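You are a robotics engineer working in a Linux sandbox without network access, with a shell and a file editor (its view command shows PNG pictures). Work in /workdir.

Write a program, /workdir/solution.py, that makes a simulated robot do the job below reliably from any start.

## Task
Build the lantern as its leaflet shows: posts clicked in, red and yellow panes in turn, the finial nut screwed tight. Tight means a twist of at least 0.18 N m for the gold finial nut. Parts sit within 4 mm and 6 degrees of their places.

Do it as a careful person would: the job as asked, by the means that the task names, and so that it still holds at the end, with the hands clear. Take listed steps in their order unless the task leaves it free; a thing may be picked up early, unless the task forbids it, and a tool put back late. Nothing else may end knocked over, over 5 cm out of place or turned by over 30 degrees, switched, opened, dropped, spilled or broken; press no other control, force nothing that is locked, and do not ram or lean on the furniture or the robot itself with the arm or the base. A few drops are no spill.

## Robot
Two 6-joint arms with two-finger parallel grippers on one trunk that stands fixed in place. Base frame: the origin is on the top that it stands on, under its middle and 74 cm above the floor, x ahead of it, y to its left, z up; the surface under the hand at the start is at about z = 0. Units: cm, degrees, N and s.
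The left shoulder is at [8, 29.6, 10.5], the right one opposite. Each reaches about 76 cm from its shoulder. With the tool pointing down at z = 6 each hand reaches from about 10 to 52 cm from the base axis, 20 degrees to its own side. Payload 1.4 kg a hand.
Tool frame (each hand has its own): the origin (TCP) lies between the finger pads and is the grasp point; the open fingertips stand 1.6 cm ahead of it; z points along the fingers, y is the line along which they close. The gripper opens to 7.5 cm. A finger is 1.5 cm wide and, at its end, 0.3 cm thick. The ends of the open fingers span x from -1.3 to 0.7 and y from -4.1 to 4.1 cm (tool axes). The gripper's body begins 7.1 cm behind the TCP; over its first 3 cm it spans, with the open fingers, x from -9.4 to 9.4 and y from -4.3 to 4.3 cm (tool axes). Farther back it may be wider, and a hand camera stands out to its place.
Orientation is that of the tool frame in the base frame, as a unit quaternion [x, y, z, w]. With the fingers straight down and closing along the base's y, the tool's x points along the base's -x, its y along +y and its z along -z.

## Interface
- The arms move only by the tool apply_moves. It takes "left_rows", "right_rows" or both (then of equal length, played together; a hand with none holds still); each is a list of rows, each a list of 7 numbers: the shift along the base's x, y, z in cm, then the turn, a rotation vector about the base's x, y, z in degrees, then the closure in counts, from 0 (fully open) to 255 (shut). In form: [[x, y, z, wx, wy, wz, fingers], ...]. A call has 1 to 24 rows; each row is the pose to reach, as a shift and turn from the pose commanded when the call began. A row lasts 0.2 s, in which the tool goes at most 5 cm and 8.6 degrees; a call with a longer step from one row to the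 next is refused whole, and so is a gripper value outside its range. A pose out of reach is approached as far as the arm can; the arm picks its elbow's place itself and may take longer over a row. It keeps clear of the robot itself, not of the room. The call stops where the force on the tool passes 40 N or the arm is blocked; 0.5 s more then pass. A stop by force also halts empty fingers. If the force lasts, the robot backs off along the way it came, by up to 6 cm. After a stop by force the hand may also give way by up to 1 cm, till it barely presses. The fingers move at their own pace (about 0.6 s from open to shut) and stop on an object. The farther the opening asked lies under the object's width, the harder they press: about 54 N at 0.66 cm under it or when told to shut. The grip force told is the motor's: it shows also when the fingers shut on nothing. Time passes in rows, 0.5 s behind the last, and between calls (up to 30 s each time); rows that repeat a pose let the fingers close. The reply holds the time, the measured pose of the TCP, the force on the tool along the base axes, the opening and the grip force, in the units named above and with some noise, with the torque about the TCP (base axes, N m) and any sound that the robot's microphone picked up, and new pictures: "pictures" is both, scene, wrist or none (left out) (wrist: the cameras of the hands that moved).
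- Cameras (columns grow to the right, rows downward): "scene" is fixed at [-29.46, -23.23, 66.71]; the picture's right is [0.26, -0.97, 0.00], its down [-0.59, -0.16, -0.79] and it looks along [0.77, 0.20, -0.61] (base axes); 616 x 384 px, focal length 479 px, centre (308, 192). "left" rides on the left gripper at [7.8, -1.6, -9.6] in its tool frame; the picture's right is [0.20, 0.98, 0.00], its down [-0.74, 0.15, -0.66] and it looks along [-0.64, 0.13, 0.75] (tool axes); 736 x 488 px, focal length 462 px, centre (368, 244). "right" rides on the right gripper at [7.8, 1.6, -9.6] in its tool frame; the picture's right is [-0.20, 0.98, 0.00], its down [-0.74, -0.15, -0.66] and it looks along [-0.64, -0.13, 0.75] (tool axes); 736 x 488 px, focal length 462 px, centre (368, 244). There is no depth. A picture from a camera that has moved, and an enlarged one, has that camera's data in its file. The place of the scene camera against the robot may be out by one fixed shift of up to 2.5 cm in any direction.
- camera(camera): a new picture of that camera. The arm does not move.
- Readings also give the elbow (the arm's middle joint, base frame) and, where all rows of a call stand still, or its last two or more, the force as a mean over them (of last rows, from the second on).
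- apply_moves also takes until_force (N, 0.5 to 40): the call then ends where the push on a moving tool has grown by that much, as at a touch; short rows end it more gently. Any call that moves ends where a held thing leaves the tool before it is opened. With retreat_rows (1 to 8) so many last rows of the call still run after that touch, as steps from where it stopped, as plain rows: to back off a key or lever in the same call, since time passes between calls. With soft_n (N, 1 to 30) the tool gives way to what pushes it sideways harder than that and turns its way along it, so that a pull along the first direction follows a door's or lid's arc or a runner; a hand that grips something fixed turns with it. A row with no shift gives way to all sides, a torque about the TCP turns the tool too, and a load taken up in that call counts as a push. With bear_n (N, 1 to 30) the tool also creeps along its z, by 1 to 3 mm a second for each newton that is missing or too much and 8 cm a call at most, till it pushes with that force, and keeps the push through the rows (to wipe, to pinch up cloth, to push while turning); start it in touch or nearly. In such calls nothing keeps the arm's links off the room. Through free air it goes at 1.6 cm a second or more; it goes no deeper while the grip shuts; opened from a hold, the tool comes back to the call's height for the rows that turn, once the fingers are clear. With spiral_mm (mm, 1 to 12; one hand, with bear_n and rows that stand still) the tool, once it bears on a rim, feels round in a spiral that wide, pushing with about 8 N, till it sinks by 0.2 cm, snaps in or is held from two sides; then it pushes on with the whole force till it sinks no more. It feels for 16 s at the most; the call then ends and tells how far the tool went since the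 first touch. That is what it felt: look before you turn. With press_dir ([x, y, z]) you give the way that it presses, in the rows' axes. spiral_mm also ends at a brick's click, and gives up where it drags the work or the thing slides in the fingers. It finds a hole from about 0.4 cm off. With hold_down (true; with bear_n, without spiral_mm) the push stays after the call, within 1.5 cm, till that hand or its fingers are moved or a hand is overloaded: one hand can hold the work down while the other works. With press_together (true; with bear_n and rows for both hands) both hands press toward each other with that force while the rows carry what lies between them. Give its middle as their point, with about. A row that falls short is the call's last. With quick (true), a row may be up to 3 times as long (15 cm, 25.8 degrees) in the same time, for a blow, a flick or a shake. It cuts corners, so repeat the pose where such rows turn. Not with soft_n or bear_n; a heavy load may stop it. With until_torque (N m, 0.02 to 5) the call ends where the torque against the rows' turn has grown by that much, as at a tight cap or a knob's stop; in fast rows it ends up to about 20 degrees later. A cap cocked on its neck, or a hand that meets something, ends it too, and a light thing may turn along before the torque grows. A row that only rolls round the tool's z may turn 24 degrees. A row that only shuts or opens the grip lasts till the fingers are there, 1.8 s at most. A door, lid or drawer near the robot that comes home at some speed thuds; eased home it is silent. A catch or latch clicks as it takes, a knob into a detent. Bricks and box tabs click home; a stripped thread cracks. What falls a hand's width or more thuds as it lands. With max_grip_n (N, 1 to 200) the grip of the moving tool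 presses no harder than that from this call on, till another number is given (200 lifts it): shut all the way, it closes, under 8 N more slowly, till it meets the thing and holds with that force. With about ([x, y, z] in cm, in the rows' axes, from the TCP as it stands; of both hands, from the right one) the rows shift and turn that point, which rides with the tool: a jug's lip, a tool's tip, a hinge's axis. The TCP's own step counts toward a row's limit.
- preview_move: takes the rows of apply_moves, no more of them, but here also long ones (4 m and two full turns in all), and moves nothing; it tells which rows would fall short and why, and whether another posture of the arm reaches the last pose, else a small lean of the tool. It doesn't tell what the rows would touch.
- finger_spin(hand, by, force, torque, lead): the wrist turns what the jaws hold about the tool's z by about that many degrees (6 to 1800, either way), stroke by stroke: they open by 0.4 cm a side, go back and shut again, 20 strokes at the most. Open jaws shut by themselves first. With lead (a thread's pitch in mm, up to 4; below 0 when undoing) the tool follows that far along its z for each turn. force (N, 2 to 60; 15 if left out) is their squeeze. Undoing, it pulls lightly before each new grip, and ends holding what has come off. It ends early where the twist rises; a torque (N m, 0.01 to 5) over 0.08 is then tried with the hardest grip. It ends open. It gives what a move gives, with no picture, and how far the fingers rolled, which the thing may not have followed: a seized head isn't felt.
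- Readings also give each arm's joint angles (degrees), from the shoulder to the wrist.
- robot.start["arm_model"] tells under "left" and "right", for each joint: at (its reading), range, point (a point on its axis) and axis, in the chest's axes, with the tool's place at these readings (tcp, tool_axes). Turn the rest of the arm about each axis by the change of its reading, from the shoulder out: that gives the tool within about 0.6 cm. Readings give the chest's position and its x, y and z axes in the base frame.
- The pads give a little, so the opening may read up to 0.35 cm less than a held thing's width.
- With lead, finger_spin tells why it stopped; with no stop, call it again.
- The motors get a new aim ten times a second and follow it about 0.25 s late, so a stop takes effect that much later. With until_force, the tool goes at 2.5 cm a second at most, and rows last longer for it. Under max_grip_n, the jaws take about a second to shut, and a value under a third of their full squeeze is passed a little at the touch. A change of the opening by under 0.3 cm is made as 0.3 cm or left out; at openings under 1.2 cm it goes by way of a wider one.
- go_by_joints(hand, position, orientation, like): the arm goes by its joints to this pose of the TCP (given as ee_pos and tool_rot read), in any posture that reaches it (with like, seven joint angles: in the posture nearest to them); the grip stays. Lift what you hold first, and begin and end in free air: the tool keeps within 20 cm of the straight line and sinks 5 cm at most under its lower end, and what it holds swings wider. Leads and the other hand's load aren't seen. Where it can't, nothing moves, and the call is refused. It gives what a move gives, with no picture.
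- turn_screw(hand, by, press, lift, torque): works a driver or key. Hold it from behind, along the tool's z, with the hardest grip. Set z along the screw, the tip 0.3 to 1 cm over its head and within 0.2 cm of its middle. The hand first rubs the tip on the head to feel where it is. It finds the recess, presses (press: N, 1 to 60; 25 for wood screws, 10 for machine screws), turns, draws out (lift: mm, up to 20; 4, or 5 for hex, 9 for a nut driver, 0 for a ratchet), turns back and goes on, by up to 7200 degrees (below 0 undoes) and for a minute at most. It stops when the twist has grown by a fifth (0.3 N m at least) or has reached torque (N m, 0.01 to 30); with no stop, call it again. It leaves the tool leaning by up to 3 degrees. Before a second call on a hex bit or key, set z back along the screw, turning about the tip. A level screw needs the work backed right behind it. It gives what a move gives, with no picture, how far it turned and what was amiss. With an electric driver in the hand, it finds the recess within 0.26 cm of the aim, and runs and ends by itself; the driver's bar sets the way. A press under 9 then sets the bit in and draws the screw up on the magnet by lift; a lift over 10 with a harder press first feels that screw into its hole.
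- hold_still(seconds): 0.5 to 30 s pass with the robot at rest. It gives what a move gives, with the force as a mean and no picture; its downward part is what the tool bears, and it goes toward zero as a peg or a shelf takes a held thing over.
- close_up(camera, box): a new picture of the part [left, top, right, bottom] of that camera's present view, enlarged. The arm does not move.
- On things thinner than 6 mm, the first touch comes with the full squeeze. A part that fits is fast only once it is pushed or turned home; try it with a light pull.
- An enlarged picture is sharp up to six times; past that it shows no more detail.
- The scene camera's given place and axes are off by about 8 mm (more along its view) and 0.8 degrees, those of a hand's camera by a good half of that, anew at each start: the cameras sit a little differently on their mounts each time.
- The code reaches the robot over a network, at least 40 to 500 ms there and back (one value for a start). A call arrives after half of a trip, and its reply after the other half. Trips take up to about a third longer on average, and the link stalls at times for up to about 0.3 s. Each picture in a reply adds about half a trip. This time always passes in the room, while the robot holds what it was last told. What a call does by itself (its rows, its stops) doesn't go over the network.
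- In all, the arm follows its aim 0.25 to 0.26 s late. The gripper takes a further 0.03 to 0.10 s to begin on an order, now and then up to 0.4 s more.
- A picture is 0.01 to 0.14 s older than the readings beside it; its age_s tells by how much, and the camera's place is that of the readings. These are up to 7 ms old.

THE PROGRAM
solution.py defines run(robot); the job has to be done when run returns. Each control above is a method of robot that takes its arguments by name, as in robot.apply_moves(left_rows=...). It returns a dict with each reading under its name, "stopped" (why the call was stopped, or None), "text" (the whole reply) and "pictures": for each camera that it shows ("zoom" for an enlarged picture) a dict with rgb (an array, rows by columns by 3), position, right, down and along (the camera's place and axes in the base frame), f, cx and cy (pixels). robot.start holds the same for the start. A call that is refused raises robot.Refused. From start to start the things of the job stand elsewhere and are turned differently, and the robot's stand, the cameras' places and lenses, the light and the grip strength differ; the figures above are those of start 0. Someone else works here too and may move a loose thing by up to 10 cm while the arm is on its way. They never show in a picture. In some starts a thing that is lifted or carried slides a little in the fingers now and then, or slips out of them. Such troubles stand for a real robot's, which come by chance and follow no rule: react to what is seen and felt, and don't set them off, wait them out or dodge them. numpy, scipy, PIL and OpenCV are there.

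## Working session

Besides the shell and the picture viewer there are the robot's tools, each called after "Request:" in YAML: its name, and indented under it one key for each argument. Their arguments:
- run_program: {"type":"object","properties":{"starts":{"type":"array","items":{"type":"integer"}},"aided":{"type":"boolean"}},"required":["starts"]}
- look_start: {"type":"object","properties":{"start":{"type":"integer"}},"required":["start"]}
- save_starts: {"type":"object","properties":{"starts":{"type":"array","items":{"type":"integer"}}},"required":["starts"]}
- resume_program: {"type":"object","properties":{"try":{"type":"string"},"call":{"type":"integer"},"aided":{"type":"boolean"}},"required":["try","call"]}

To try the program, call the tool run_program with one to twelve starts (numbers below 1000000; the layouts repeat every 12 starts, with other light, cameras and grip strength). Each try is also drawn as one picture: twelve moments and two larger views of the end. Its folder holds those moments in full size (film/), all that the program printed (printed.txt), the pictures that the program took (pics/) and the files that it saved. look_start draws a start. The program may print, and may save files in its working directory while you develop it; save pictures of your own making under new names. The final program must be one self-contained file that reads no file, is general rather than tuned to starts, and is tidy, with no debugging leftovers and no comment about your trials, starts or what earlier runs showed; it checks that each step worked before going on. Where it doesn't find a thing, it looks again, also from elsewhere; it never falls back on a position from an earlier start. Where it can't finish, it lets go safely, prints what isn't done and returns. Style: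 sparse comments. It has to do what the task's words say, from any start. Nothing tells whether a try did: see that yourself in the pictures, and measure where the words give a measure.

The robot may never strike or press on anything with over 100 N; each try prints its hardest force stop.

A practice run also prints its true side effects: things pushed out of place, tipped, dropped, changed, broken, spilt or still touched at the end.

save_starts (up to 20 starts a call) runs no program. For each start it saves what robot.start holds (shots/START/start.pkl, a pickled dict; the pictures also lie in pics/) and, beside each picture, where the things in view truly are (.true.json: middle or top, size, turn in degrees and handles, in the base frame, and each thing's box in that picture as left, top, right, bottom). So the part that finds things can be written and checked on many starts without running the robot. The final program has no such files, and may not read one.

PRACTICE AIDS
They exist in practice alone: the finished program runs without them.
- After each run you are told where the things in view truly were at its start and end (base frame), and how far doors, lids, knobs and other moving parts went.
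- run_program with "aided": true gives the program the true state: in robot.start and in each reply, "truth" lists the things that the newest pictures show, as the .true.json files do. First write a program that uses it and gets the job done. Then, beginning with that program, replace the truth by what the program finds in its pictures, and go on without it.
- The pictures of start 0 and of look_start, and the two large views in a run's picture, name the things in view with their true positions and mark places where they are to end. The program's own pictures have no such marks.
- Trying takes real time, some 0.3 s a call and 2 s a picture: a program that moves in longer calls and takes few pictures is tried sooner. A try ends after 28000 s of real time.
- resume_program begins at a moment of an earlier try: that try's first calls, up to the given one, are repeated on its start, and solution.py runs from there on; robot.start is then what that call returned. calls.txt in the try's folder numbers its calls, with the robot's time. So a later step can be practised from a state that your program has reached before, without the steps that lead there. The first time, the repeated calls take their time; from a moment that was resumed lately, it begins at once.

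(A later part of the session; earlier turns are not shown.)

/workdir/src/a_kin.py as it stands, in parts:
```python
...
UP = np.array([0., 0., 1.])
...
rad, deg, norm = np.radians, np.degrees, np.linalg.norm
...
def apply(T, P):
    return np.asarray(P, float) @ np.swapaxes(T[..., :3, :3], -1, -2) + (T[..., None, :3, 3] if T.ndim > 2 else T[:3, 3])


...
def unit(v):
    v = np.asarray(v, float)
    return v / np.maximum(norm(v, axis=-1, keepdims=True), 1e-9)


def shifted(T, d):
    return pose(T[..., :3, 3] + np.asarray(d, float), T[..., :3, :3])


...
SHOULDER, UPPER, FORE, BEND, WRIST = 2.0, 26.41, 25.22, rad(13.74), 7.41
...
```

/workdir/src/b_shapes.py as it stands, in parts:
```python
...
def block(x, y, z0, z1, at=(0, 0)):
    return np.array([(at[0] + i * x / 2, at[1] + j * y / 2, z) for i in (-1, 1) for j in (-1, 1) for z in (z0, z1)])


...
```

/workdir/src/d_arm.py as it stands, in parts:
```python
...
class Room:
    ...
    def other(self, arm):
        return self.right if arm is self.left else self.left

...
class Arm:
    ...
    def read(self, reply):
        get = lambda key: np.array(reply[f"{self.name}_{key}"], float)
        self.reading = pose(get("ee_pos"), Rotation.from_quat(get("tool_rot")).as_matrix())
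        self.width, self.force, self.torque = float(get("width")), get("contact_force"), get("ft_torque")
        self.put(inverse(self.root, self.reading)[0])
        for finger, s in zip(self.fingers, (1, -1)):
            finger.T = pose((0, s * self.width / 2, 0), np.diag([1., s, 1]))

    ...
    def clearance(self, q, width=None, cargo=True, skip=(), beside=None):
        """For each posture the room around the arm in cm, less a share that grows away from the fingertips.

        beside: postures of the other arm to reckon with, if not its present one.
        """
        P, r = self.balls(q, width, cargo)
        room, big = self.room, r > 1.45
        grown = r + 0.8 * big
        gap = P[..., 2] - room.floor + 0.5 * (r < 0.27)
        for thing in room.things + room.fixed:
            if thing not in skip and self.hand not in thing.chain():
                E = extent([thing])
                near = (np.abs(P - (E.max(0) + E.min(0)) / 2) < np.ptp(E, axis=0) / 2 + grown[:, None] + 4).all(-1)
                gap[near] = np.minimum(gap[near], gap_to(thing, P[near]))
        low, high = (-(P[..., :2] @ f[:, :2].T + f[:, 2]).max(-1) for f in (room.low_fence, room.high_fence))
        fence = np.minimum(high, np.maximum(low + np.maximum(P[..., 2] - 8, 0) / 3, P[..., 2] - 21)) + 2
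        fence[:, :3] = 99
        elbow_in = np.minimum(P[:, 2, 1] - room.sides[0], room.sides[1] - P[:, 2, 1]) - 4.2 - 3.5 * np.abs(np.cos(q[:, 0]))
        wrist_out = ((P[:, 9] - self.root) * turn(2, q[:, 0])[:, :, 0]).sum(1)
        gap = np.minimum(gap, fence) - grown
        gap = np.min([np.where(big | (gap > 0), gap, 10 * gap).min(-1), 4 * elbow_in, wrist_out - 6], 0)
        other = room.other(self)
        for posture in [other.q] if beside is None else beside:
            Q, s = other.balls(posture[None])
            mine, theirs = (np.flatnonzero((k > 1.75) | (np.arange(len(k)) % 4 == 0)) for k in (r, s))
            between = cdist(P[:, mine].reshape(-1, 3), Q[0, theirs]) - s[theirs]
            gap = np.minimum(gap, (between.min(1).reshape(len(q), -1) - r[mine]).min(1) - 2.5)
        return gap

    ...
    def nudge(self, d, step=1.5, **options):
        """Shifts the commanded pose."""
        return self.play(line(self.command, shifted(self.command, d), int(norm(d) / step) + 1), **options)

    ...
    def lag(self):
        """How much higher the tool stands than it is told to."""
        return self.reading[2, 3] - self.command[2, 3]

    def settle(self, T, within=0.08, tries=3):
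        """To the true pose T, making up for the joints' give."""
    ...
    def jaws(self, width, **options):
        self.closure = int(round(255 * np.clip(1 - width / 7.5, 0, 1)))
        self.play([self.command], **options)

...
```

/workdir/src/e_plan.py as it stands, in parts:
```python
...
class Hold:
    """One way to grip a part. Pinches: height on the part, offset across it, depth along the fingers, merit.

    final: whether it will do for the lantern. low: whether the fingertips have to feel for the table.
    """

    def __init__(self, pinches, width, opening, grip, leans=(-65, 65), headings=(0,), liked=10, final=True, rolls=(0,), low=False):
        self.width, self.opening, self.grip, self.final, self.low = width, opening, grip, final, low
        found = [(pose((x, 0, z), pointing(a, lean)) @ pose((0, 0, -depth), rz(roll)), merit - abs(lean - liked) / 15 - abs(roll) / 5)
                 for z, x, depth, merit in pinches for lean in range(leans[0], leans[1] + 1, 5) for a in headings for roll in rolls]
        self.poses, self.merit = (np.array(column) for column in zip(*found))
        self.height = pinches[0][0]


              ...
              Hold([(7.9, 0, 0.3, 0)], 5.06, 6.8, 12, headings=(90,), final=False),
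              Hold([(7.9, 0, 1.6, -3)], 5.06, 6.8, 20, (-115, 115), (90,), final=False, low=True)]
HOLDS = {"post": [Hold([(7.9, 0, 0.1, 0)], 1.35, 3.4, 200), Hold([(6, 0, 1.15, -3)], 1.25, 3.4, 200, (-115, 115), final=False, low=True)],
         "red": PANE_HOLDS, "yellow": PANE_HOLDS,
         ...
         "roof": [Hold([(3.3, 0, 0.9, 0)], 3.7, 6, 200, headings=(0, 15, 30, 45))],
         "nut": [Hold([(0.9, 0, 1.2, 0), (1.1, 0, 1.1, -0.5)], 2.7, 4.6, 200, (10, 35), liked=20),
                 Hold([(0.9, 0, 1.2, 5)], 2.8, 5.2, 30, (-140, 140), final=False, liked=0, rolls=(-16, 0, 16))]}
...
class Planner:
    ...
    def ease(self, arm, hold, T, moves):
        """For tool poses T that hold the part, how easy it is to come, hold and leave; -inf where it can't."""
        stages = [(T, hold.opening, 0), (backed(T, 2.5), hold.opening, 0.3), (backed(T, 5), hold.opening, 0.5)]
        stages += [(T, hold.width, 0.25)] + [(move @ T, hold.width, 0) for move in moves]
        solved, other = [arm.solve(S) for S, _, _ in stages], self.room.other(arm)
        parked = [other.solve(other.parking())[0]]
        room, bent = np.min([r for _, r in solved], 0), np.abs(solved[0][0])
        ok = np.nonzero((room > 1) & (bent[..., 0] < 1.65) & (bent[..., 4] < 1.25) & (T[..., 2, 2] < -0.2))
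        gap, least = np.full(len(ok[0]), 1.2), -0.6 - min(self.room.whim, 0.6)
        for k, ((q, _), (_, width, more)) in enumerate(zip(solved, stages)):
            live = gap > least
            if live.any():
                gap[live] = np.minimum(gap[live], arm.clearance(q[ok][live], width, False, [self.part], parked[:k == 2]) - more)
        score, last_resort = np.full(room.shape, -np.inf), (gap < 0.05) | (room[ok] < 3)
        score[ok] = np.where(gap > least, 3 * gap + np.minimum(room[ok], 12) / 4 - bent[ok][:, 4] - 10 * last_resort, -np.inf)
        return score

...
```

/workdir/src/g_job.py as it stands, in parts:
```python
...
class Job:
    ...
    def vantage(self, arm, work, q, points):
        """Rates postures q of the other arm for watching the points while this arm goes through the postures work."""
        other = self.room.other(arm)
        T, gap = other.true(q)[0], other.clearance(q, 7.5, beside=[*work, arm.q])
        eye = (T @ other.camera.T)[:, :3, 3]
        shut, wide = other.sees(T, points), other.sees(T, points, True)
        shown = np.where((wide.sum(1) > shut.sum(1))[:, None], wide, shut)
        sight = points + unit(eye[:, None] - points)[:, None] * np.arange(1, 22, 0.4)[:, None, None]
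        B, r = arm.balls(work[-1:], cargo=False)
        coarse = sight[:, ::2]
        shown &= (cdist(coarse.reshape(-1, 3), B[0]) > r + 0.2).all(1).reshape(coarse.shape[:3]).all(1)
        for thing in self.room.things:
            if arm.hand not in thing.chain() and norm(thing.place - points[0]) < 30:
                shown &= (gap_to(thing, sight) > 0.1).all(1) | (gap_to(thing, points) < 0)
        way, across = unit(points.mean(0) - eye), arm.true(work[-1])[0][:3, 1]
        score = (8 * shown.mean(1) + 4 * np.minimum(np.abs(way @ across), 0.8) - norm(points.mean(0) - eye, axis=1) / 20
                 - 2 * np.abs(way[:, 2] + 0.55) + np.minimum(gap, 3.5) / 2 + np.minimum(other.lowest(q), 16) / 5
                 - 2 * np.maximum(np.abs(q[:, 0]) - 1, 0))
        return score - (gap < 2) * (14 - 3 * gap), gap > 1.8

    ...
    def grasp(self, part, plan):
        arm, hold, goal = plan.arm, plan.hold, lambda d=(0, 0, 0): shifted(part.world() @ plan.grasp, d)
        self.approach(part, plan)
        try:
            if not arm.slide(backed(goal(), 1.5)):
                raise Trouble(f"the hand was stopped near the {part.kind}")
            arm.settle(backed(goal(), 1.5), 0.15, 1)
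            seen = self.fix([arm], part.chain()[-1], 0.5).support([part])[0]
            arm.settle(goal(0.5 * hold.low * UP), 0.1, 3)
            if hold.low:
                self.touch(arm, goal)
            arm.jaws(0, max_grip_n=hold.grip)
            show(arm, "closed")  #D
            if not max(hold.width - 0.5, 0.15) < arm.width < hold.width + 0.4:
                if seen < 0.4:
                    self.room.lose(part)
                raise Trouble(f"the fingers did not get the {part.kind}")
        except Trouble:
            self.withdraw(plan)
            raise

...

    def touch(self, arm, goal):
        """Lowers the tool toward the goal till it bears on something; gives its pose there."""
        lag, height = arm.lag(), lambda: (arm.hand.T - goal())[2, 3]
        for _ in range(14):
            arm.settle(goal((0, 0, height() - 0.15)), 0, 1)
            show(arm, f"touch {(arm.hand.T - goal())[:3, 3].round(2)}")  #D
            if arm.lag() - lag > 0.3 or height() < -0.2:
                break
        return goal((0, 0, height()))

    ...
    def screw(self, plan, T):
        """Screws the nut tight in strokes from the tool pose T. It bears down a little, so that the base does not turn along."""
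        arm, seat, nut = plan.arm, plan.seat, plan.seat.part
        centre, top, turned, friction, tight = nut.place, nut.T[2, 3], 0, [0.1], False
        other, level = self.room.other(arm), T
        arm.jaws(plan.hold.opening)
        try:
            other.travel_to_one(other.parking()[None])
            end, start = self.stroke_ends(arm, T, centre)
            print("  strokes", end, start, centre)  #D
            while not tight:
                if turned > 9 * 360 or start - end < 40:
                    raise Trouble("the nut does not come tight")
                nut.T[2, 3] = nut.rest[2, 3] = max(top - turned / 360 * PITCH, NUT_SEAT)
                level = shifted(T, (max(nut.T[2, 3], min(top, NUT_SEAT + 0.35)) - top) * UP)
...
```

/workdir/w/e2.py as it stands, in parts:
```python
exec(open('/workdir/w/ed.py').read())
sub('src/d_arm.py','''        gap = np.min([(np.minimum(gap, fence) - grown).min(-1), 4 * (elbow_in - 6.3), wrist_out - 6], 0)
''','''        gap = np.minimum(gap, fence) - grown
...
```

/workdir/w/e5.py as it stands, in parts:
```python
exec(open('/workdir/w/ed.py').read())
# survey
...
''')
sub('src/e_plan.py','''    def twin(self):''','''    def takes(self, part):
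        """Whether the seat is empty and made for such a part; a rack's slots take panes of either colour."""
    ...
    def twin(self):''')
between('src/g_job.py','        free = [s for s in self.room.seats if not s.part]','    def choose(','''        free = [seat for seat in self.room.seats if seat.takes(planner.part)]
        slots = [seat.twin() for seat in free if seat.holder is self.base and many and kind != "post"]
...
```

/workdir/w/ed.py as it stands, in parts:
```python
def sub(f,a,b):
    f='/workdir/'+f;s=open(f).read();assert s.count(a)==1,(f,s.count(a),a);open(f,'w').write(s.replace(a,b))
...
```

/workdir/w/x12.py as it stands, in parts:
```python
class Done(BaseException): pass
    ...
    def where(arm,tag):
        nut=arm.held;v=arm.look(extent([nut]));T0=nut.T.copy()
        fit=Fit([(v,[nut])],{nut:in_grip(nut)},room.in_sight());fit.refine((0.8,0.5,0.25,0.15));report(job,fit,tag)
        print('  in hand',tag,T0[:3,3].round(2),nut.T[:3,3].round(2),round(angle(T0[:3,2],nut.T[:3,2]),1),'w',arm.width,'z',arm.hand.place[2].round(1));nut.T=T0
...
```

```bash
cd /workdir; cat src/a_kin.py src/b_shapes.py; cat w/ed.py; cat w/t33.py; cat w/x12.py; cat w/t55.py
```

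```text
from collections import Counter, namedtuple

import numpy as np
import cv2
from scipy.optimize import least_squares
from scipy.sparse.csgraph import dijkstra
from scipy.spatial import ConvexHull
from scipy.spatial.distance import cdist
from scipy.spatial.transform import Rotation

HANDS = ("left", "right")
UP = np.array([0., 0., 1.])
DOWN = np.diag([-1., 1., -1.])
rad, deg, norm = np.radians, np.degrees, np.linalg.norm


class Trouble(Exception):
    """A step did not work."""


# ---------------------------------------------------------------- geometry

def turn(axis, a):
    a = np.asarray(a, float)
    R = np.zeros(a.shape + (3, 3))
    i, j = (axis + 1) % 3, (axis + 2) % 3
    R[..., axis, axis] = 1
    R[..., i, i] = R[..., j, j] = np.cos(a)
    R[..., j, i] = np.sin(a)
    R[..., i, j] = -np.sin(a)
    return R


def ry(d):
    return turn(1, rad(d))


def rz(d):
    return turn(2, rad(d))


def pose(p=(0, 0, 0), R=np.eye(3)):
    p = np.asarray(p, float)
    T = np.zeros(np.broadcast_shapes(p.shape[:-1], R.shape[:-2]) + (4, 4))
    T[..., :3, :3], T[..., :3, 3], T[..., 3, 3] = R, p, 1
    return T


def inv(T):
    Rt = np.swapaxes(T[..., :3, :3], -1, -2)
    return pose(-(Rt @ T[..., :3, 3:])[..., 0], Rt)


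def apply(T, P):
    return np.asarray(P, float) @ np.swapaxes(T[..., :3, :3], -1, -2) + (T[..., None, :3, 3] if T.ndim > 2 else T[:3, 3])


def expm(w):
    return Rotation.from_rotvec(w).as_matrix()


def logm(R):
    return Rotation.from_matrix(R).as_rotvec()


def unit(v):
    v = np.asarray(v, float)
    return v / np.maximum(norm(v, axis=-1, keepdims=True), 1e-9)


def shifted(T, d):
    return pose(T[..., :3, 3] + np.asarray(d, float), T[..., :3, :3])


def orbit(T, centre, degrees):
    """The pose turned about an upright axis."""
    return pose(centre, rz(degrees)) @ shifted(T, -centre)


def angle(a, b):
    return deg(np.arctan2(norm(np.cross(a, b)), np.dot(a, b)))


def heading(v):
    return deg(np.arctan2(v[..., 1], v[..., 0]))


def apart(A, B):
    return norm(A[:3, 3] - B[:3, 3]), deg(norm(logm(A[:3, :3].T @ B[:3, :3])))


def line(A, B, n):
    s = np.arange(1, n + 1)[:, None] / n
    return pose(A[:3, 3] + s * (B[:3, 3] - A[:3, 3]), expm(s * logm(B[:3, :3] @ A[:3, :3].T)) @ A[:3, :3])


def pointing(head, lean):
    """Tool axes with level jaws, the fingers leaning from straight down toward the heading."""
    return rz(head) @ ry(-np.asarray(lean, float)) @ DOWN


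# -------------------------------------------------------------- kinematics

SHOULDER, UPPER, FORE, BEND, WRIST = 2.0, 26.41, 25.22, rad(13.74), 7.41
WRIST_IN_TOOL = np.array([-4.406, 0, -16.62])
LEVEL = np.array([[0., 0, 1], [0, 1, 0], [-1, 0, 0]])
LOW = rad([-145, -88, 2, -88, -88, -118])
HIGH = rad([145, 118, 175, 88, 88, 118])


def forward(root, q):
    """Tool pose, and the places of shoulder, elbow, pitch joint and wrist."""
    q = np.moveaxis(q, -1, 0)
    fore = q[1] + q[2] - np.pi / 2
    pitch = fore + q[3]
    one = np.ones_like(pitch)
    r = np.cumsum([SHOULDER * one, UPPER * np.sin(q[1]), FORE * np.cos(fore - BEND), WRIST * np.cos(pitch)], 0)
    z = np.cumsum([0 * one, UPPER * np.cos(q[1]), -FORE * np.sin(fore - BEND), -WRIST * np.sin(pitch)], 0)
    joints = np.stack([r * np.cos(q[0]), r * np.sin(q[0]), z], -1) + root
    R = turn(2, q[0]) @ turn(1, pitch) @ turn(2, q[4]) @ turn(0, q[5]) @ LEVEL
    return pose(joints[3] - R @ WRIST_IN_TOOL, R), joints


def inverse(root, T, zero=0):
    """Joint angles, and the room left to the nearest limit in degrees (below 0: out of reach)."""
    R = T[..., :3, :3]
    W = T[..., :3, 3] + R @ WRIST_IN_TOOL - root
    yaw = np.arctan2(W[..., 1], W[..., 0])
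    M = turn(2, -yaw) @ R @ LEVEL.T
    pitch = np.arctan2(-M[..., 2, 0], M[..., 0, 0])
    pitch = np.where(pitch < -np.pi / 2, pitch + 2 * np.pi, pitch)
    reach = np.hypot(W[..., 0], W[..., 1])
    r, z = reach - SHOULDER - WRIST * np.cos(pitch), W[..., 2] + WRIST * np.sin(pitch)
    d = np.hypot(r, z)
    knee = np.arccos(np.clip((d * d - UPPER ** 2 - FORE ** 2) / (2 * UPPER * FORE), -1, 1))
    lift = np.arctan2(r, z) - np.arctan2(FORE * np.sin(knee), UPPER + FORE * np.cos(knee))
    elbow = knee + BEND
    q = np.stack([yaw, lift, elbow, pitch - lift - elbow + np.pi / 2, np.arcsin(np.clip(M[..., 1, 0], -1, 1)),
                  np.arctan2(-M[..., 1, 2], M[..., 1, 1])], -1) - zero
    room = deg(np.minimum(q - LOW, HIGH - q).min(-1))
    return q, np.minimum(room, np.minimum(5 * (UPPER + FORE - 0.3 - d), 3 * (reach - 6)))


# ------------------------------------------------------------------ shapes

# Brightness, redness and yellowness of each material against the table's (see tone).
TONES = {
    "table": (0, 0, 0), "wood": (-0.4, 0.28, -0.11), "post": (-0.66, 0.37, -0.05), "hole": (-1.05, 0.42, -0.11), "white": (0.17, -0.12, -0.15),
    "red": (-0.33, 0.9, -0.1), "yellow": (-0.24, 0.14, 0.67), "gold": (-0.27, 0.16, 0.6), "cream": (0.2, -0.09, -0.05),
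    "tan": (0.03, -0.04, -0.005), "grey": (0.03, -0.075, -0.09), "hand": (-0.57, -0.08, -0.13), "unknown": (0, 0, 0)}
MATERIAL = {name: i for i, name in enumerate(TONES)}
TONE = np.array(list(TONES.values()))
DECK, CIRCLE, APOTHEM, ROOF_SEAT, NUT_SEAT, ROD_TOP = 2.6, 7.23, 6.26, 9.9, 13.5, 14.3


class Piece:
    """A convex piece of a thing. Marks lie on a surface; quiet pieces only hide others."""

    def __init__(self, points, material, mark=False, quiet=False):
        self.points = P = np.asarray(points, float)
        self.material, self.mark, self.quiet = MATERIAL[material], mark, quiet or material == "unknown"
        hull = ConvexHull(P)
        self.planes = np.unique(np.round(hull.equations, 4), axis=0)
        face = np.repeat(np.arange(len(hull.simplices)), 3)
        other = hull.neighbors.ravel()
        n1, n2 = hull.equations[face, :3], hull.equations[other, :3]
        keep = (face < other) & ((n1 * n2).sum(1) < 0.99995)
        self.ends = hull.simplices[:, [[1, 2], [0, 2], [0, 1]]].reshape(-1, 2)[keep]
        self.n1, self.n2 = n1[keep], n2[keep]
        self.centre = (P.min(0) + P.max(0)) / 2
        self.radius = norm(P - self.centre, axis=1).max()


def lathe(profile, n=24, at=(0, 0)):
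    a = np.arange(n) * 2 * np.pi / n
    return np.array([(at[0] + r * np.cos(t), at[1] + r * np.sin(t), z) for z, r in profile for t in a])


def block(x, y, z0, z1, at=(0, 0)):
    return np.array([(at[0] + i * x / 2, at[1] + j * y / 2, z) for i in (-1, 1) for j in (-1, 1) for z in (z0, z1)])


def rounded(x, y, r, z0, z1):
    corner = lathe([(z0, r), (z1, r)], 8)
    return np.concatenate([corner + (i * (x / 2 - r), j * (y / 2 - r), 0) for i in (-1, 1) for j in (-1, 1)])


SHAPE = {
    "base": [Piece(lathe([(0.1, 9.4), (0.76, 9.4), (0.82, 9.34)], 6), "wood"),
             Piece(lathe([(0.3, 8.95), (DECK - 0.06, 8.95), (DECK, 8.89)], 6), "wood"),
             Piece(lathe([(DECK, 0.38), (ROD_TOP - 0.15, 0.38), (ROD_TOP, 0.26)], 16), "gold")]
    + [Piece(lathe([(DECK - 0.02, 0.56), (DECK - 0.01, 0.56)], 16, (CIRCLE, 0)) @ rz(a).T, "hole", mark=True)
       for a in range(0, 360, 60)]
    + [Piece(block(0.51, 5.28, DECK - 0.02, DECK - 0.01, (APOTHEM, 0)) @ rz(a).T, "hole", mark=True)
       for a in range(30, 360, 60)],
    "roof": [Piece(lathe([(0, 9.41), (1.1, 9.41)], 6), "wood"),
             Piece(lathe([(1.1, 9.41), (1.4, 3)], 6), "red"),
             Piece(lathe([(1.3, 5.5), (2.7, 1.9)], 6), "red", quiet=True),
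             Piece(lathe([(2.1, 1.9), (3.58, 1.9)]), "red", quiet=True),
             Piece(lathe([(3.58, 1.9), (3.6, 1.9)]), "gold"),
             Piece(lathe([(3.6, 0.5), (3.61, 0.5)], 16), "hole", mark=True)],
    "post": [Piece(lathe(profile, 16), "post") for profile in (
        [(0, 0.3), (0.15, 0.44), (1.2, 0.44)], [(1.2, 0.675), (2.4, 0.675), (2.6, 0.565)],
        [(2.6, 0.565), (2.8, 0.675), (3.05, 0.675), (3.3, 0.605)], [(3.3, 0.605), (6.9, 0.605)],
        [(6.9, 0.605), (7.15, 0.675), (7.4, 0.675), (7.6, 0.565)], [(7.6, 0.565), (7.8, 0.675), (8.9, 0.675), (9, 0.575)])],
    "red": [Piece(block(5.06, 0.39, 0, 9.1), "red")],
    "yellow": [Piece(block(5.06, 0.39, 0, 9.1), "yellow")],
    "ring": [Piece(lathe([(0, 2.1), (1.4, 2.1)]), "grey"), Piece(lathe([(1.4, 2), (4.38, 2)]), "tan"),
             Piece(lathe([(4.38, 2), (4.4, 2)]), "cream"), Piece(lathe([(4.4, 0.5), (4.41, 0.5)], 16), "gold", mark=True)],
    "nut": [Piece(lathe([(0, 1.37), (1.44, 1.37)]), "gold"),
            Piece(lathe([(1.44, 0.58), (1.86, 0.97), (2.42, 1.19), (3, 1.07), (3.7, 0.32)]), "gold")],
    "post rack": [Piece(rounded(12, 19, 0.4, 0.17, 2), "white")],
    "pane rack": [Piece(rounded(16, 19, 0.4, 0.17, 2), "white")],
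    "finger": [Piece([(0.75, -0.08, 1.39), (0.75, 0.17, 1.39), (-0.51, -0.09, 1.38), (-0.51, 0.25, 1.38),
                      (0.79, 0.05, -1.31), (0.79, 0.63, -1.31), (-1.7, 0.4, -1.31)], "hand"),
               Piece([(-0.51, -0.09, 1.38), (0.79, 0.05, -1.31), (0.79, 0.63, -1.31), (-4.39, 0.12, -2.87), (-4.8, 1, -2.87),
                      (0.79, 2.2, -5.09), (0.23, 2.52, -6.77), (0.2, 0.4, -6.77), (-6.2, 0.5, -6.77), (-6.2, 1.8, -6.77)], "hand")],
    "palm": [Piece(points, "unknown") for points in (
        block(10.4, 9, -9.4, -6.7, (-4.3, 0)), block(11, 13, -7.4, -6.4, (-4.4, 0)), block(4, 4, -6.7, -4.9, (-7.8, 0)),
        lathe([(-24, 3.6), (-9, 3.2)], 8, (-4.4, 0)), block(7, 1.2, -12.6, -11.3, (2, 0)))],
    "lens": [Piece(block(3.6, 3.6, -3.4, 0), "unknown")]}
def sub(f,a,b):
    f='/workdir/'+f;s=open(f).read();assert s.count(a)==1,(f,s.count(a),a);open(f,'w').write(s.replace(a,b))
def between(f,a,b,new):
    f='/workdir/'+f;s=open(f).read();i=s.index(a);j=s.index(b,i+1) if b else len(s);open(f,'w').write(s[:i]+new+s[j:])
# dry run with a perfect robot and no vision
exec(open('w/lib.py').read())
import sys;exec(open('w/layout_table.py').read())
class Done(Exception): pass
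class Sim(Fake):
    def __init__(s,start):
        s.start=start;s.last={k:v for k,v in start.items() if k!='pictures'};s.n=0;s.t=0;s.truth=None;s.offline=1;s.pics=0;s.strokes=0
    def apply_moves(s,left_rows=None,right_rows=None,**o):
        name='left' if left_rows else 'right';rows=np.array(left_rows or right_rows);s.n+=1;s.t+=.2*len(rows)+.8;r=s.last=dict(s.last,stopped=None,text='',time=s.t)
        R0=Rotation.from_quat(r[name+'_tool_rot']).as_matrix();P=pose(np.array(r[name+'_ee_pos'])+rows[:,:3],expm(rad(rows[:,3:6]))@R0)
        A=np.r_[pose(r[name+'_ee_pos'],R0)[None],P];st=np.array([apart(a,b) for a,b in zip(A,A[1:])]).max(0)
        assert st[0]<5 and st[1]<8.6,st
        arm=getattr(s.job.room,name);room=inverse(arm.root,P)[1]
        if room.min()<-1.5: print('  REACH',name,room.min().round(1),traceback.extract_stack()[-4].name,traceback.extract_stack()[-3].name)
        r[name+'_ee_pos']=P[-1,:3,3];r[name+'_tool_rot']=Rotation.from_matrix(P[-1,:3,:3]).as_quat()
        w=7.5*(1-rows[-1,6]/255)
        if rows[-1,6]==255 and 'max_grip_n' in o and s.job.plan: w=s.job.plan.hold.width
        elif rows[-1,6]==255: w=r[name+'_width'] if arm.closure==255 and getattr(arm,'was',0)==255 else 0
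        arm.was=rows[-1,6];r[name+'_width']=w
        if traceback.extract_stack()[-4].name=='press': r['text']='heard: snap'
        if 'until_torque' in o:
            s.strokes+=1;r[name+'_ft_torque']=[0,0,.5*(s.strokes>3)]
            if s.strokes>3: r['text']='the torque grew';r['stopped']='x';r[name+'_ee_pos']=P[0,:3,3];r[name+'_tool_rot']=Rotation.from_matrix(P[0,:3,:3]).as_quat()
        return r
class Good:
    def support(s,*a): return 1,100
Job.fix=lambda *a,**k:Good();show=peek=nut_hook=checkpoint=on_cut=lambda *a:0;true_of=lambda *a:0
Survey.review=lambda s:0
_lag=Arm.lag
Arm.lag=lambda a:-1 if a.robot.strokes==1 else _lag(a)
_p=print
def print(*a,**k):
    if not str(a[0]).startswith(('  miss','  confirm')): _p(*a,**k)
def setup(s):
    d=pickle.load(open(f'shots/{s}/start.pkl','rb'));r=Sim(d);TAP[:]=[r];job=r.job=Job(r)
    for a in job.room.arms: a.rise()
    truth_setup(job,LAYOUTS[s%12]);return job
if __name__=='__main__':
  for s in map(int,sys.argv[1:]):
    print('== layout',s);t0=time.time()
    try: job=setup(s);job.build()
    except Exception: traceback.print_exc(file=sys.stdout)
    print('cpu',round(time.time()-t0),'calls',job.robot.n,'t',round(job.robot.t),flush=True)
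class Done(BaseException): pass
_run=run
import builtins
def print(*a,**k):
    if 'offline' not in vars(TAP[0]):
        with open('log.txt','a') as f: builtins.print(*a,file=f)
    if str(a[0]).startswith(('Setback','Giving','Not done','The lantern','cpu','  PRESS','A post')): builtins.print(*[str(x)[:160] for x in a[:4]],'[%d]'%TAP[0].n)
_pe=traceback.print_exc
traceback.print_exc=lambda **k:print('Setback-TB',traceback.format_exc()[-1500:])
def run(robot):
    robot=Tap(robot)
    try:
        if 'STATE' in globals():
            job=loads(zlib.decompress(base64.b64decode(STATE)),robot);robot.n=STATE_N
            fresh=globals().get('upgrade');fresh and fresh(job)
            job.build()
        else: _run(robot)
    except Done: pass
    except Exception: traceback.print_exc()
    print('cpu',round(time.process_time()),'calls',robot.n,'pics',robot.pics,'t',robot.last['time'])
def peek(job,tag): pass
def nut_hook(*a): pass
def _run(robot):
    job=Job(robot);room=job.room;job.base=job.survey.begin();job.steps=lantern_seats(job.base,room.arms)
    def where(arm,tag):
        nut=arm.held;v=arm.look(extent([nut]));T0=nut.T.copy()
        fit=Fit([(v,[nut])],{nut:in_grip(nut)},room.in_sight());fit.refine((0.8,0.5,0.25,0.15));report(job,fit,tag)
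        print('  in hand',tag,T0[:3,3].round(2),nut.T[:3,3].round(2),round(angle(T0[:3,2],nut.T[:3,2]),1),'w',arm.width,'z',arm.hand.place[2].round(1));nut.T=T0
    done=0
    for it in range(14):
        try:
            nut=room.of('nut')[0];p=Planner(room,nut)
            if nut.axis[2]<.5:
                part,job.plan=job.choose(job.steps[-1]);print('DETOUR',job.plan.arm.name);job.take(part,job.plan);job.put(part,job.plan);continue
            spots=p.free_spots(3)
            job.plan=plan=max((p.direct(Seat('nut',None,pose(s),[(0,0,3),(0,0,1)])) for s in spots if norm(s-nut.place)>3),key=lambda x:x.score);arm=plan.arm
            print('CARRY',done,arm.name,round(plan.score,1),nut.place.round(1));job.take(nut,plan)
            if done%2: where(arm,'lifted')
            arm.travel(pose(arm.root*(1,1,0)+rz(arm.ahead-np.sign(arm.root[1])*25)@(27,0,20),pointing(arm.ahead-np.sign(arm.root[1])*25,30)));where(arm,'carried')
            job.put(nut,plan);done+=1
            if done==6: break
        except Trouble as t:
            print('Setback',t);job.park(*room.arms);job.survey.review()
    print('The lantern test: carries',done)
exec(open('w/lib.py').read())
import re,os
job=loadjob('runs/033_start139',480)
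def dist(a,q):
    P,r=a.balls(q[None]);T,J=a.true(q[None]);s,e=J[0][0],J[1][0];u=unit(e-s);X=P[0,11:]-s;t=np.clip(X@u,0,26.4);d=norm(X-t[:,None]*u,axis=1);return d[0].round(1),(d-r[11:])[1:].min().round(1)
print('stopped')
for f in glob.glob('runs/0[23]*/log.txt')+glob.glob('runs/0[23]*/printed.txt'):
    for l in open(f):
        m=re.search(r'CUT (\w+) \d+ q \[([^\]]*)\].*meet the robot',l)
        if m: q=rad(np.array(m[2].replace('.',' ').split(),float));print(f[5:17],m[1],deg(q),dist(getattr(job.room,m[1]),q))
rows=[]
for f in glob.glob('runs/03[13]*/s0*.pkl'):
    j=loads(open(f,'rb').read(),None)
    for a in j.room.arms: rows.append((dist(a,a.q),a.name,deg(a.q).round()))
for r in sorted(rows,key=lambda r:r[0])[:8]: print(*r)
for r in sorted(rows,key=lambda r:r[0][1])[:4]: print(*r)
```

```bash
cd /workdir; python3 w/t55.py 2>&1 | tail -30; cat w/t43.py; cat w/build.sh w/x.sh
```

```text
stopped
033_start139 left [ -4. -27. 134.  80. -60.  20.] (5.3, 4.9)
032_start130 right [-13.   1. 132.  81.  36. -10.] (5.5, 5.4)
027_start31/ left [-83.  47.  64.  43.  21. -40.] (33.2, 24.0)
027_start31/ right [ 89. -16. 142.  68. -22. -52.] (12.5, 5.4)
025_start107 right [87. 40. 66. 70.  7. 89.] (33.4, 22.8)
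025_start107 right [87. 40. 66. 70.  7. 89.] (33.4, 22.8)
025_start107 right [87. 40. 66. 70.  7. 89.] (33.4, 22.8)
(7.0, 8.0) right [-12. -22. 124.  79.  50. -21.]
(7.2, 8.4) right [ -4. -19. 124.  77.  56. -27.]
(7.7, 6.9) left [-11. -15. 135.  75. -55.   2.]
(7.8, 9.7) right [-18. -18. 122.  82.  21. -35.]
(7.9, 9.0) right [ 15. -24. 120.  82.  35. -15.]
(7.9, 9.5) right [ -8. -24. 120.  77.  40. -24.]
(8.1, 8.9) left [ -7. -16. 120.  82. -53.  17.]
(8.2, 9.4) right [ -3. -21. 116.  83.  30. -14.]
(17.2, 5.8) right [ 73. -21. 148.  61. -35. -75.]
(22.9, 6.9) right [ 20. -25. 151.  48.  34.  93.]
(7.7, 6.9) left [-11. -15. 135.  75. -55.   2.]
(26.0, 7.2) right [ 26. -31. 139.  65.  23. 106.]
# dry run: a post or pane lies on the table
import sys
__name__='x';exec(open('w/t33.py').read())
rng=np.random.default_rng(0)
for s in map(int,sys.argv[1:]):
  for kind in ('post','red'):
    job=setup(s);room=job.room;part=room.of(kind)[0];room.unseat(part);part.attach(None)
    for p in room.of(kind)[1:]: room.things.remove(p);room.unseat(p)
    spots_=Planner(room,part).free_spots(6);spot=spots_[rng.integers(len(spots_))];a=rng.uniform(0,360)
    part.T=pose(spot,rz(a))@LYING[kind];job.steps=[[x for x in job.steps if x.kind==kind][0]]
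    print('== layout',s,kind,spot,round(a));t0=time.time()
    try: job.advance(job.steps[0]);job.advance(job.steps[0]);job.steps[0].part or job.advance(job.steps[0])
    except Exception as e: print('FAIL',e)
    print('cpu',round(time.time()-t0),flush=True)
#!/bin/bash
# the final file: the sources without their debugging lines
cd /workdir; cat src/*.py | grep -v '#D$' > w/final.py; python3 -m py_compile w/final.py && python3 w/lint.py && cp w/final.py solution.py
#!/bin/bash
# build an experiment: src + aids + given files
cd /workdir; cat src/*.py w/aid.py "$@" > solution.py; python3 -m py_compile solution.py
```

```bash
cd /workdir; cp -r src w/src_bak11; cat > /tmp/e.py <<'EOF'
exec(open('/workdir/w/ed.py').read())
sub('src/d_arm.py','''        gap = np.minimum(gap, fence) - grown
        gap = np.min([np.where(big | (gap > 0), gap, 10 * gap).min(-1), 4 * elbow_in, wrist_out - 6], 0)
''','''        upper, lens = unit(P[:, 2] - P[:, 0]), P[:, 11] - P[:, 2]
        lens_out = norm(lens - upper * np.clip((lens * upper).sum(1), -UPPER, 0)[:, None], axis=1) - 6.3
        gap = np.minimum(gap, fence) - grown
        gap = np.min([np.where(big | (gap > 0), gap, 10 * gap).min(-1), 4 * elbow_in, wrist_out - 6, 3 * lens_out], 0)
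''')
sub('src/e_plan.py','''    final: whether it will do for the lantern. low: whether the fingertips have to feel for the table.
''','''    final: whether it will do for the lantern. low: how far below the pinch the fingertips may feel for the table.
''')
sub('src/e_plan.py','rolls=(0,), low=False)','rolls=(0,), low=0)')
sub('src/e_plan.py','(90,), final=False, low=True)]','(90,), final=False, low=0.2)]')
sub('src/e_plan.py','(-115, 115), final=False, low=True)]','(-115, 115), final=False, low=0.2)]')
sub('src/e_plan.py','(10, 35), liked=20),','(10, 35), liked=20, low=0.6),')
sub('src/e_plan.py','''        ok = np.nonzero((room > 1) & (bent[..., 0] < 1.65) & (bent[..., 4] < 1.25) & (T[..., 2, 2] < -0.2))
''','''        tips = apply(T, block(1.3, hold.opening + 0.6, 1.5, 1.55, (0.1, 0)))[..., 2].min(-1) + 9 * hold.low
        ok = np.nonzero((room > 1) & (bent[..., 0] < 1.65) & (bent[..., 4] < 1.25) & (T[..., 2, 2] < -0.2) & (tips > 0.1))
''')
sub('src/g_job.py','''            arm.settle(goal(0.5 * hold.low * UP), 0.1, 3)
            if hold.low:
                self.touch(arm, goal)
''','''            if hold.low and not part.parent:
                arm.settle(goal((0.7 - hold.low) * UP), 0.1, 3)
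                self.touch(arm, goal, hold.low)
            else:
                arm.settle(goal(), 0.1, 3)
            if arm.lag() > 0.5:
                arm.nudge((arm.lag() - 0.2) * UP)
''')
sub('src/g_job.py','''    def touch(self, arm, goal):
''','''    def touch(self, arm, goal, below=0.2):
''')
sub('src/g_job.py','or height() < -0.2:','or height() < -below:')
sub('src/g_job.py','''        other, level = self.room.other(arm), T
        arm.jaws(plan.hold.opening)
''','''        other = self.room.other(arm)
        level = T = shifted(T, (centre[2] + plan.hold.height - apply(T, (0, 0, 1.2))[2]) * UP)
        arm.jaws(plan.hold.opening)
''')
EOF
python3 /tmp/e.py; grep -n "lag" runs/033_start139/log.txt | head -5; grep -n "closed" runs/033_start13[349]/log.txt | cut -c1-200 | head -30; sed -n 1,200p w/aid.py | grep -n "def show" -A6
```

```text
31:  [95] closed right lag [ 0.  -0.1 -0.5] F [-1.8  0.  -0.2] tq [ 0.   -0.06  0.01] w 3.75 []
36:  [110] lower 10.9 at [-0.01 -0.06 11.08] right lag [-1.3  0.7  1.3] F [1.1 1.9 2. ] tq [-0.03 -0.01 -0.02] w 3.75 []
37:  [111] lower -0.1 at [-0.09  0.14  0.12] right lag [-1.9  2.8  3. ] F [-4.2  3.7  6.9] tq [-0.17  0.11 -0.07] w 3.75 []
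44:  [127] closed left lag [-0.7  0.6 -3. ] F [ 3.1 -2.3  0.9] tq [0.02 0.06 0.02] w 1.24 []
49:  [142] lower 0.4 at [-0.05  0.01  0.38] left lag [-1.4  0.3 -0.2] F [ 4.5 -4.3  1.3] tq [0.02 0.03 0.04] w 1.24 []
runs/033_start133/log.txt:24:  [58] closed left lag [ 1.5  0.9 -0.9] F [1.4 0.5 0.3] tq [-0.04  0.    0.03] w 3.81 []
runs/033_start133/log.txt:37:  [86] closed right lag [ 0.1 -0.5 -1.8] F [-0.4  0.7  0.5] tq [-0.01  0.01 -0.02] w 1.26 []
runs/033_start133/log.txt:51:  [117] closed left lag [-1.8 -0.9  1.3] F [-2.9  2.1  0.6] tq [-0.02 -0.03  0.  ] w 1.26 []
runs/033_start133/log.txt:73:  [165] closed left lag [-0.6  2.3  0.1] F [-0.2  0.4  0.5] tq [-0.01  0.02 -0.02] w 1.26 []
runs/033_start133/log.txt:90:  [201] closed left lag [-1.7  0.6  0.7] F [-0.5  0.2  1.6] tq [0.02 0.04 0.  ] w 1.26 []
runs/033_start133/log.txt:107:  [235] closed left lag [ 1.   0.7 -0.1] F [-0.8 -1.2 -0.5] tq [0. 0. 0.] w 1.26 []
runs/033_start133/log.txt:128:  [285] closed right lag [ 1.4 -0.7  1.6] F [-0.5 -3.5  0.4] tq [ 0.   -0.01  0.03] w 1.26 []
runs/033_start133/log.txt:142:  [317] closed right lag [ 0.1 -2.3 -0.9] F [-0.4  0.4  0.2] tq [ 0.   -0.03 -0.03] w 0.3 []
runs/033_start133/log.txt:179:  [427] closed right lag [0.6 0.2 1.4] F [-3.2  0.1  0.7] tq [ 0.04 -0.04  0.01] w 0.3 []
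runs/033_start133/log.txt:192:  [456] closed right lag [-1.5  0.   0.3] F [-0.4 -0.5  0.7] tq [-0.05  0.01  0.03] w 5.04 []
runs/033_start133/log.txt:205:  [485] closed right lag [ 0.4 -0.7  0.5] F [ 2.2 -0.4  1.5] tq [ 0.06  0.02 -0.01] w 0.3 []
runs/033_start133/log.txt:218:  [514] closed right lag [-0.1 -0.8 -0.2] F [-2.7 -0.1  0.2] tq [ 0.04  0.   -0.03] w 0.3 []
runs/033_start133/log.txt:231:  [547] closed right lag [-0.5  0.4  1.2] F [ 1.2  0.2 -0.6] tq [-0.01  0.    0.  ] w 0.3 []
runs/033_start133/log.txt:244:  [580] closed right lag [-0.8 -1.   0.6] F [0.7 0.9 0.2] tq [ 0.04  0.   -0.02] w 5.04 []
runs/033_start133/log.txt:257:  [611] closed right lag [ 0.1 -1.1 -0.8] F [ 2.6 -0.6 -0.4] tq [ 0.04 -0.01 -0.03] w 0.3 []
runs/033_start133/log.txt:271:  [645] closed right lag [ 0.5 -0.8  1.3] F [2.4 1.6 0.5] tq [ 0.04 -0.03 -0.01] w 3.48 []
runs/033_start133/log.txt:286:  [678] closed left lag [-0.2 -0.1  0.2] F [-0.1  0.   0.9] tq [ 0.01 -0.01  0.03] w 2.67 []
runs/033_start133/log.txt:292:  [695] closed left lag [0.8 1.8 0. ] F [-1.5  0.5  1.7] tq [0.   0.01 0.  ] w 2.52 []
runs/033_start133/log.txt:305:  [728] closed right lag [-0.   0.8  1.3] F [1.5 1.2 2.2] tq [0.02 0.03 0.  ] w 2.55 []
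runs/033_start133/log.txt:311:  [746] closed left lag [ 1.3 -0.6  2.4] F [-7.7  9.2  0.9] tq [-0.06 -0.02 -0.02] w 2.55 []
runs/033_start133/log.txt:317:  [761] closed left lag [-0.9  0.2 -2.7] F [ 0.5 -0.7  3. ] tq [0.02 0.04 0.04] w 2.52 []
runs/033_start134/log.txt:24:  [54] closed left lag [-0.6  1.7  1.5] F [ 0.3 -0.5 -0.6] tq [-0.01 -0.01  0.  ] w 3.92 []
runs/033_start134/log.txt:37:  [82] closed left lag [-2.1 -0.6 -0. ] F [ 2.7 -0.6  0.5] tq [0.   0.06 0.  ] w 1.26 []
runs/033_start134/log.txt:54:  [114] closed left lag [-2.1  1.9 -0.4] F [-1.6  0.3 -0.4] tq [0.02 0.   0.03] w 1.26 []
runs/033_start134/log.txt:69:  [143] closed left lag [-1.4 -1.   0.7] F [ 2.2 -1.1  1.3] tq [0.02 0.05 0.01] w 1.26 []
runs/033_start134/log.txt:84:  [180] closed left lag [-0.9  0.4  1. ] F [-0.5  1.  -0.8] tq [ 0.    0.01 -0.02] w 1.26 []
runs/033_start134/log.txt:103:  [219] closed left lag [-0.5  2.6  0.4] F [ 0.8 -1.   1. ] tq [ 0.    0.03 -0.01] w 1.26 []
runs/033_start134/log.txt:120:  [258] closed left lag [-0.9  1.3  0.1] F [-0.3 -0.5  1.1] tq [0.   0.07 0.02] w 1.26 []
runs/033_start134/log.txt:139:  [295] closed right lag [-1.3  1.7  1. ] F [-1.6  1.4 -0.7] tq [-0.02  0.01 -0.01] w 0.33 []
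runs/033_start134/log.txt:152:  [328] closed right lag [-0.9 -1.2 -0.4] F [-0.2  0.3  0.7] tq [ 0.   -0.06  0.01] w 0.3 []
29:def show(a,tag=''):
30-    r=a.reply;print(f"  [{a.robot.n}] {tag}",a.name,'lag',((a.reading-a.command)[:3,3]*10).round(1),'F',a.force,'tq',a.torque,'w',a.width,[l[:170] for l in r['text'].split('\n') if not l.startswith(('left_','right_','chest','time','stops so')) and 'allow a turn' not in l])
31-def keep(job,fit):
32-    V=[v for v,_ in fit.looks];N=list(set(n for t in list(fit.things)+[v.camera for v in V]+list(fit.free)+[t for _,T in fit.looks for t in T] for n in t.chain()));I={n:i for i,n in enumerate(N)};I[None]=None
33-    pickle.dump(dict(nodes=[(n.kind,n.T,I[n.parent]) for n in N],looks=[(v.key,I[v.camera],[I[t] for t in T]) for v,T in fit.looks],free={I[n]:x for n,x in fit.free.items()},things=[I[t] for t in fit.things],truth=TAP[0].truth),open(f'k{TAP[0].n:04d}.pkl','wb'))
34-import builtins
35-def print0(*a,**k):
```

```bash
cd /workdir; cat > /tmp/e.py <<'EOF'
exec(open('/workdir/w/ed.py').read())
sub('src/e_plan.py','''        tips = apply(T, block(1.3, hold.opening + 0.6, 1.5, 1.55, (0.1, 0)))[..., 2].min(-1) + 9 * hold.low
        ok = np.nonzero((room > 1) & (bent[..., 0] < 1.65) & (bent[..., 4] < 1.25) & (T[..., 2, 2] < -0.2) & (tips > 0.1))
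''','''        tips = apply(T, block(1.3, hold.opening + 0.6, 1.5, 1.55, (0.1, 0)))[..., 2].min(-1)
        from_above = (T[..., 2, 2] < -0.2) & (tips > (-1 if hold.low else 0.1))
        ok = np.nonzero((room > 1) & (bent[..., 0] < 1.65) & (bent[..., 4] < 1.25) & from_above)
''')
EOF
python3 /tmp/e.py
(OMP_NUM_THREADS=1 python3 w/t33.py 0 1 2 3 4 5 > /tmp/d1.txt 2>&1 &) ; OMP_NUM_THREADS=1 timeout 570 python3 w/t33.py 6 7 8 9 10 11 > /tmp/d2.txt 2>&1; grep -hE "layout|Setback|cpu|nut|Error|REACH" /tmp/d1.txt /tmp/d2.txt | cut -c1-170
```

```text
== layout 0
The nut's twist is 0.50 N m.
cpu 34 calls 331 t 602
== layout 1
The nut's twist is 0.50 N m.
cpu 48 calls 337 t 663
== layout 2
The nut's twist is 0.50 N m.
cpu 74 calls 322 t 630
== layout 3
The nut's twist is 0.50 N m.
cpu 71 calls 361 t 682
== layout 4
The nut's twist is 0.50 N m.
cpu 35 calls 307 t 599
== layout 6
Setback: no way to grasp the post and bring it in
Setback: no way to grasp the post and bring it in
Setback: no way to grasp the post and bring it in
Setback: no way to grasp the post and bring it in
Setback: no way to grasp the post and bring it in
Setback: no way to grasp the post and bring it in
Setback: no way to grasp the post and bring it in
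cpu 15 calls 116 t 231
== layout 7
The nut's twist is 0.50 N m.
cpu 34 calls 346 t 649
== layout 8
The nut's twist is 0.50 N m.
cpu 89 calls 357 t 706
== layout 9
The nut's twist is 0.50 N m.
cpu 42 calls 310 t 594
== layout 10
The nut's twist is 0.50 N m.
cpu 74 calls 358 t 703
== layout 11
Setback: no clear way for the left arm
The nut's twist is 0.50 N m.
cpu 45 calls 351 t 632
```

```bash
cd /workdir; sleep 20; grep -A3 "layout 5" /tmp/d1.txt | head -3; tail -3 /tmp/d1.txt | cut -c1-200; awk '/layout 11/{f=1} f' /tmp/d2.txt | grep -vE "watch" | cut -c1-190 | head -40; grep -n "def tell_plan" -A6 w/aid.py
```

```text
== layout 5
RING  [ 27.8 -14.5   2.6] 8.9 right lean 25.0 25.0
  watch 496 14.2 [[48.  6. 30.]] [-40.  22.  60.  56. -24.  93.]
  strokes -65 65 [ 27.8 -14.5  13.8]
The nut's twist is 0.50 N m.
cpu 50 calls 354 t 680
== layout 11
RING DETOUR [ 22. -20.   0.] 6.1 left lean 25.0 25.0
Setback: no clear way for the left arm
RING  [36.  -7.   2.6] 9.3 right lean 35.0 35.0
POST  [43.  -8.7  1.4] 12.8 right lean 15.0 15.0
POST  [41.  -1.8  1.4] 12.7 right lean 15.0 15.0
POST  [34.  -0.1  1.4] 12.8 right lean 15.0 15.0
POST  [29.  -5.3  1.4] 13.0 right lean 10.0 10.0
POST  [ 31.  -12.2   1.4] 12.2 right lean 25.0 25.0
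POST  [ 38.  -13.9   1.4] 12.2 right lean 25.0 25.0
RED  [ 34.5 -13.1   1.1] 9.1 left lean 40.0 40.0
RED  [31.5 -2.7  1.1] 6.0 right lean 30.0 30.0
RED DETOUR [53.3  9.7  0.5] 3.4 right lean 60.0 60.0
RED  [42.  -5.3  1.1] 10.4 left lean 35.0 35.0
YELLOW  [30.  -8.7  1.1] 8.3 left lean 50.0 50.0
YELLOW  [ 40.5 -11.3   1.1] 8.0 right lean 45.0 45.0
YELLOW  [37.5 -0.9  1.1] 3.3 right lean 45.0 45.0
ROOF  [36.  -7.   9.9] 11.6 right lean 30.0 30.0
NUT DETOUR [ 42. -26.   0.] 4.6 right lean 15.0 9.0
NUT DETOUR [ 16. -10.   0.] 7.2 right lean 39.0 34.0
NUT  [36. -7. 14.] 9.4 right lean 20.0 20.0
  strokes -70 60 [36.   -7.   13.65]
The nut's twist is 0.50 N m.
cpu 45 calls 351 t 632
106:def tell_plan(job,seat):
107-    p=job.plan;print(seat.kind.upper(),'' if p.seat is seat else 'DETOUR',p.seat.node.place.round(1),round(p.score,1),p.arm.name,'lean',angle(p.pick[:3,2],-UP).round(),angle(p.place[:3,2],-UP).round())
108-np.set_printoptions(suppress=True,precision=2,linewidth=200,legacy='1.25')
```

```bash
cd /workdir; w/x.sh w/x6.py
```

```text
(no output)
```

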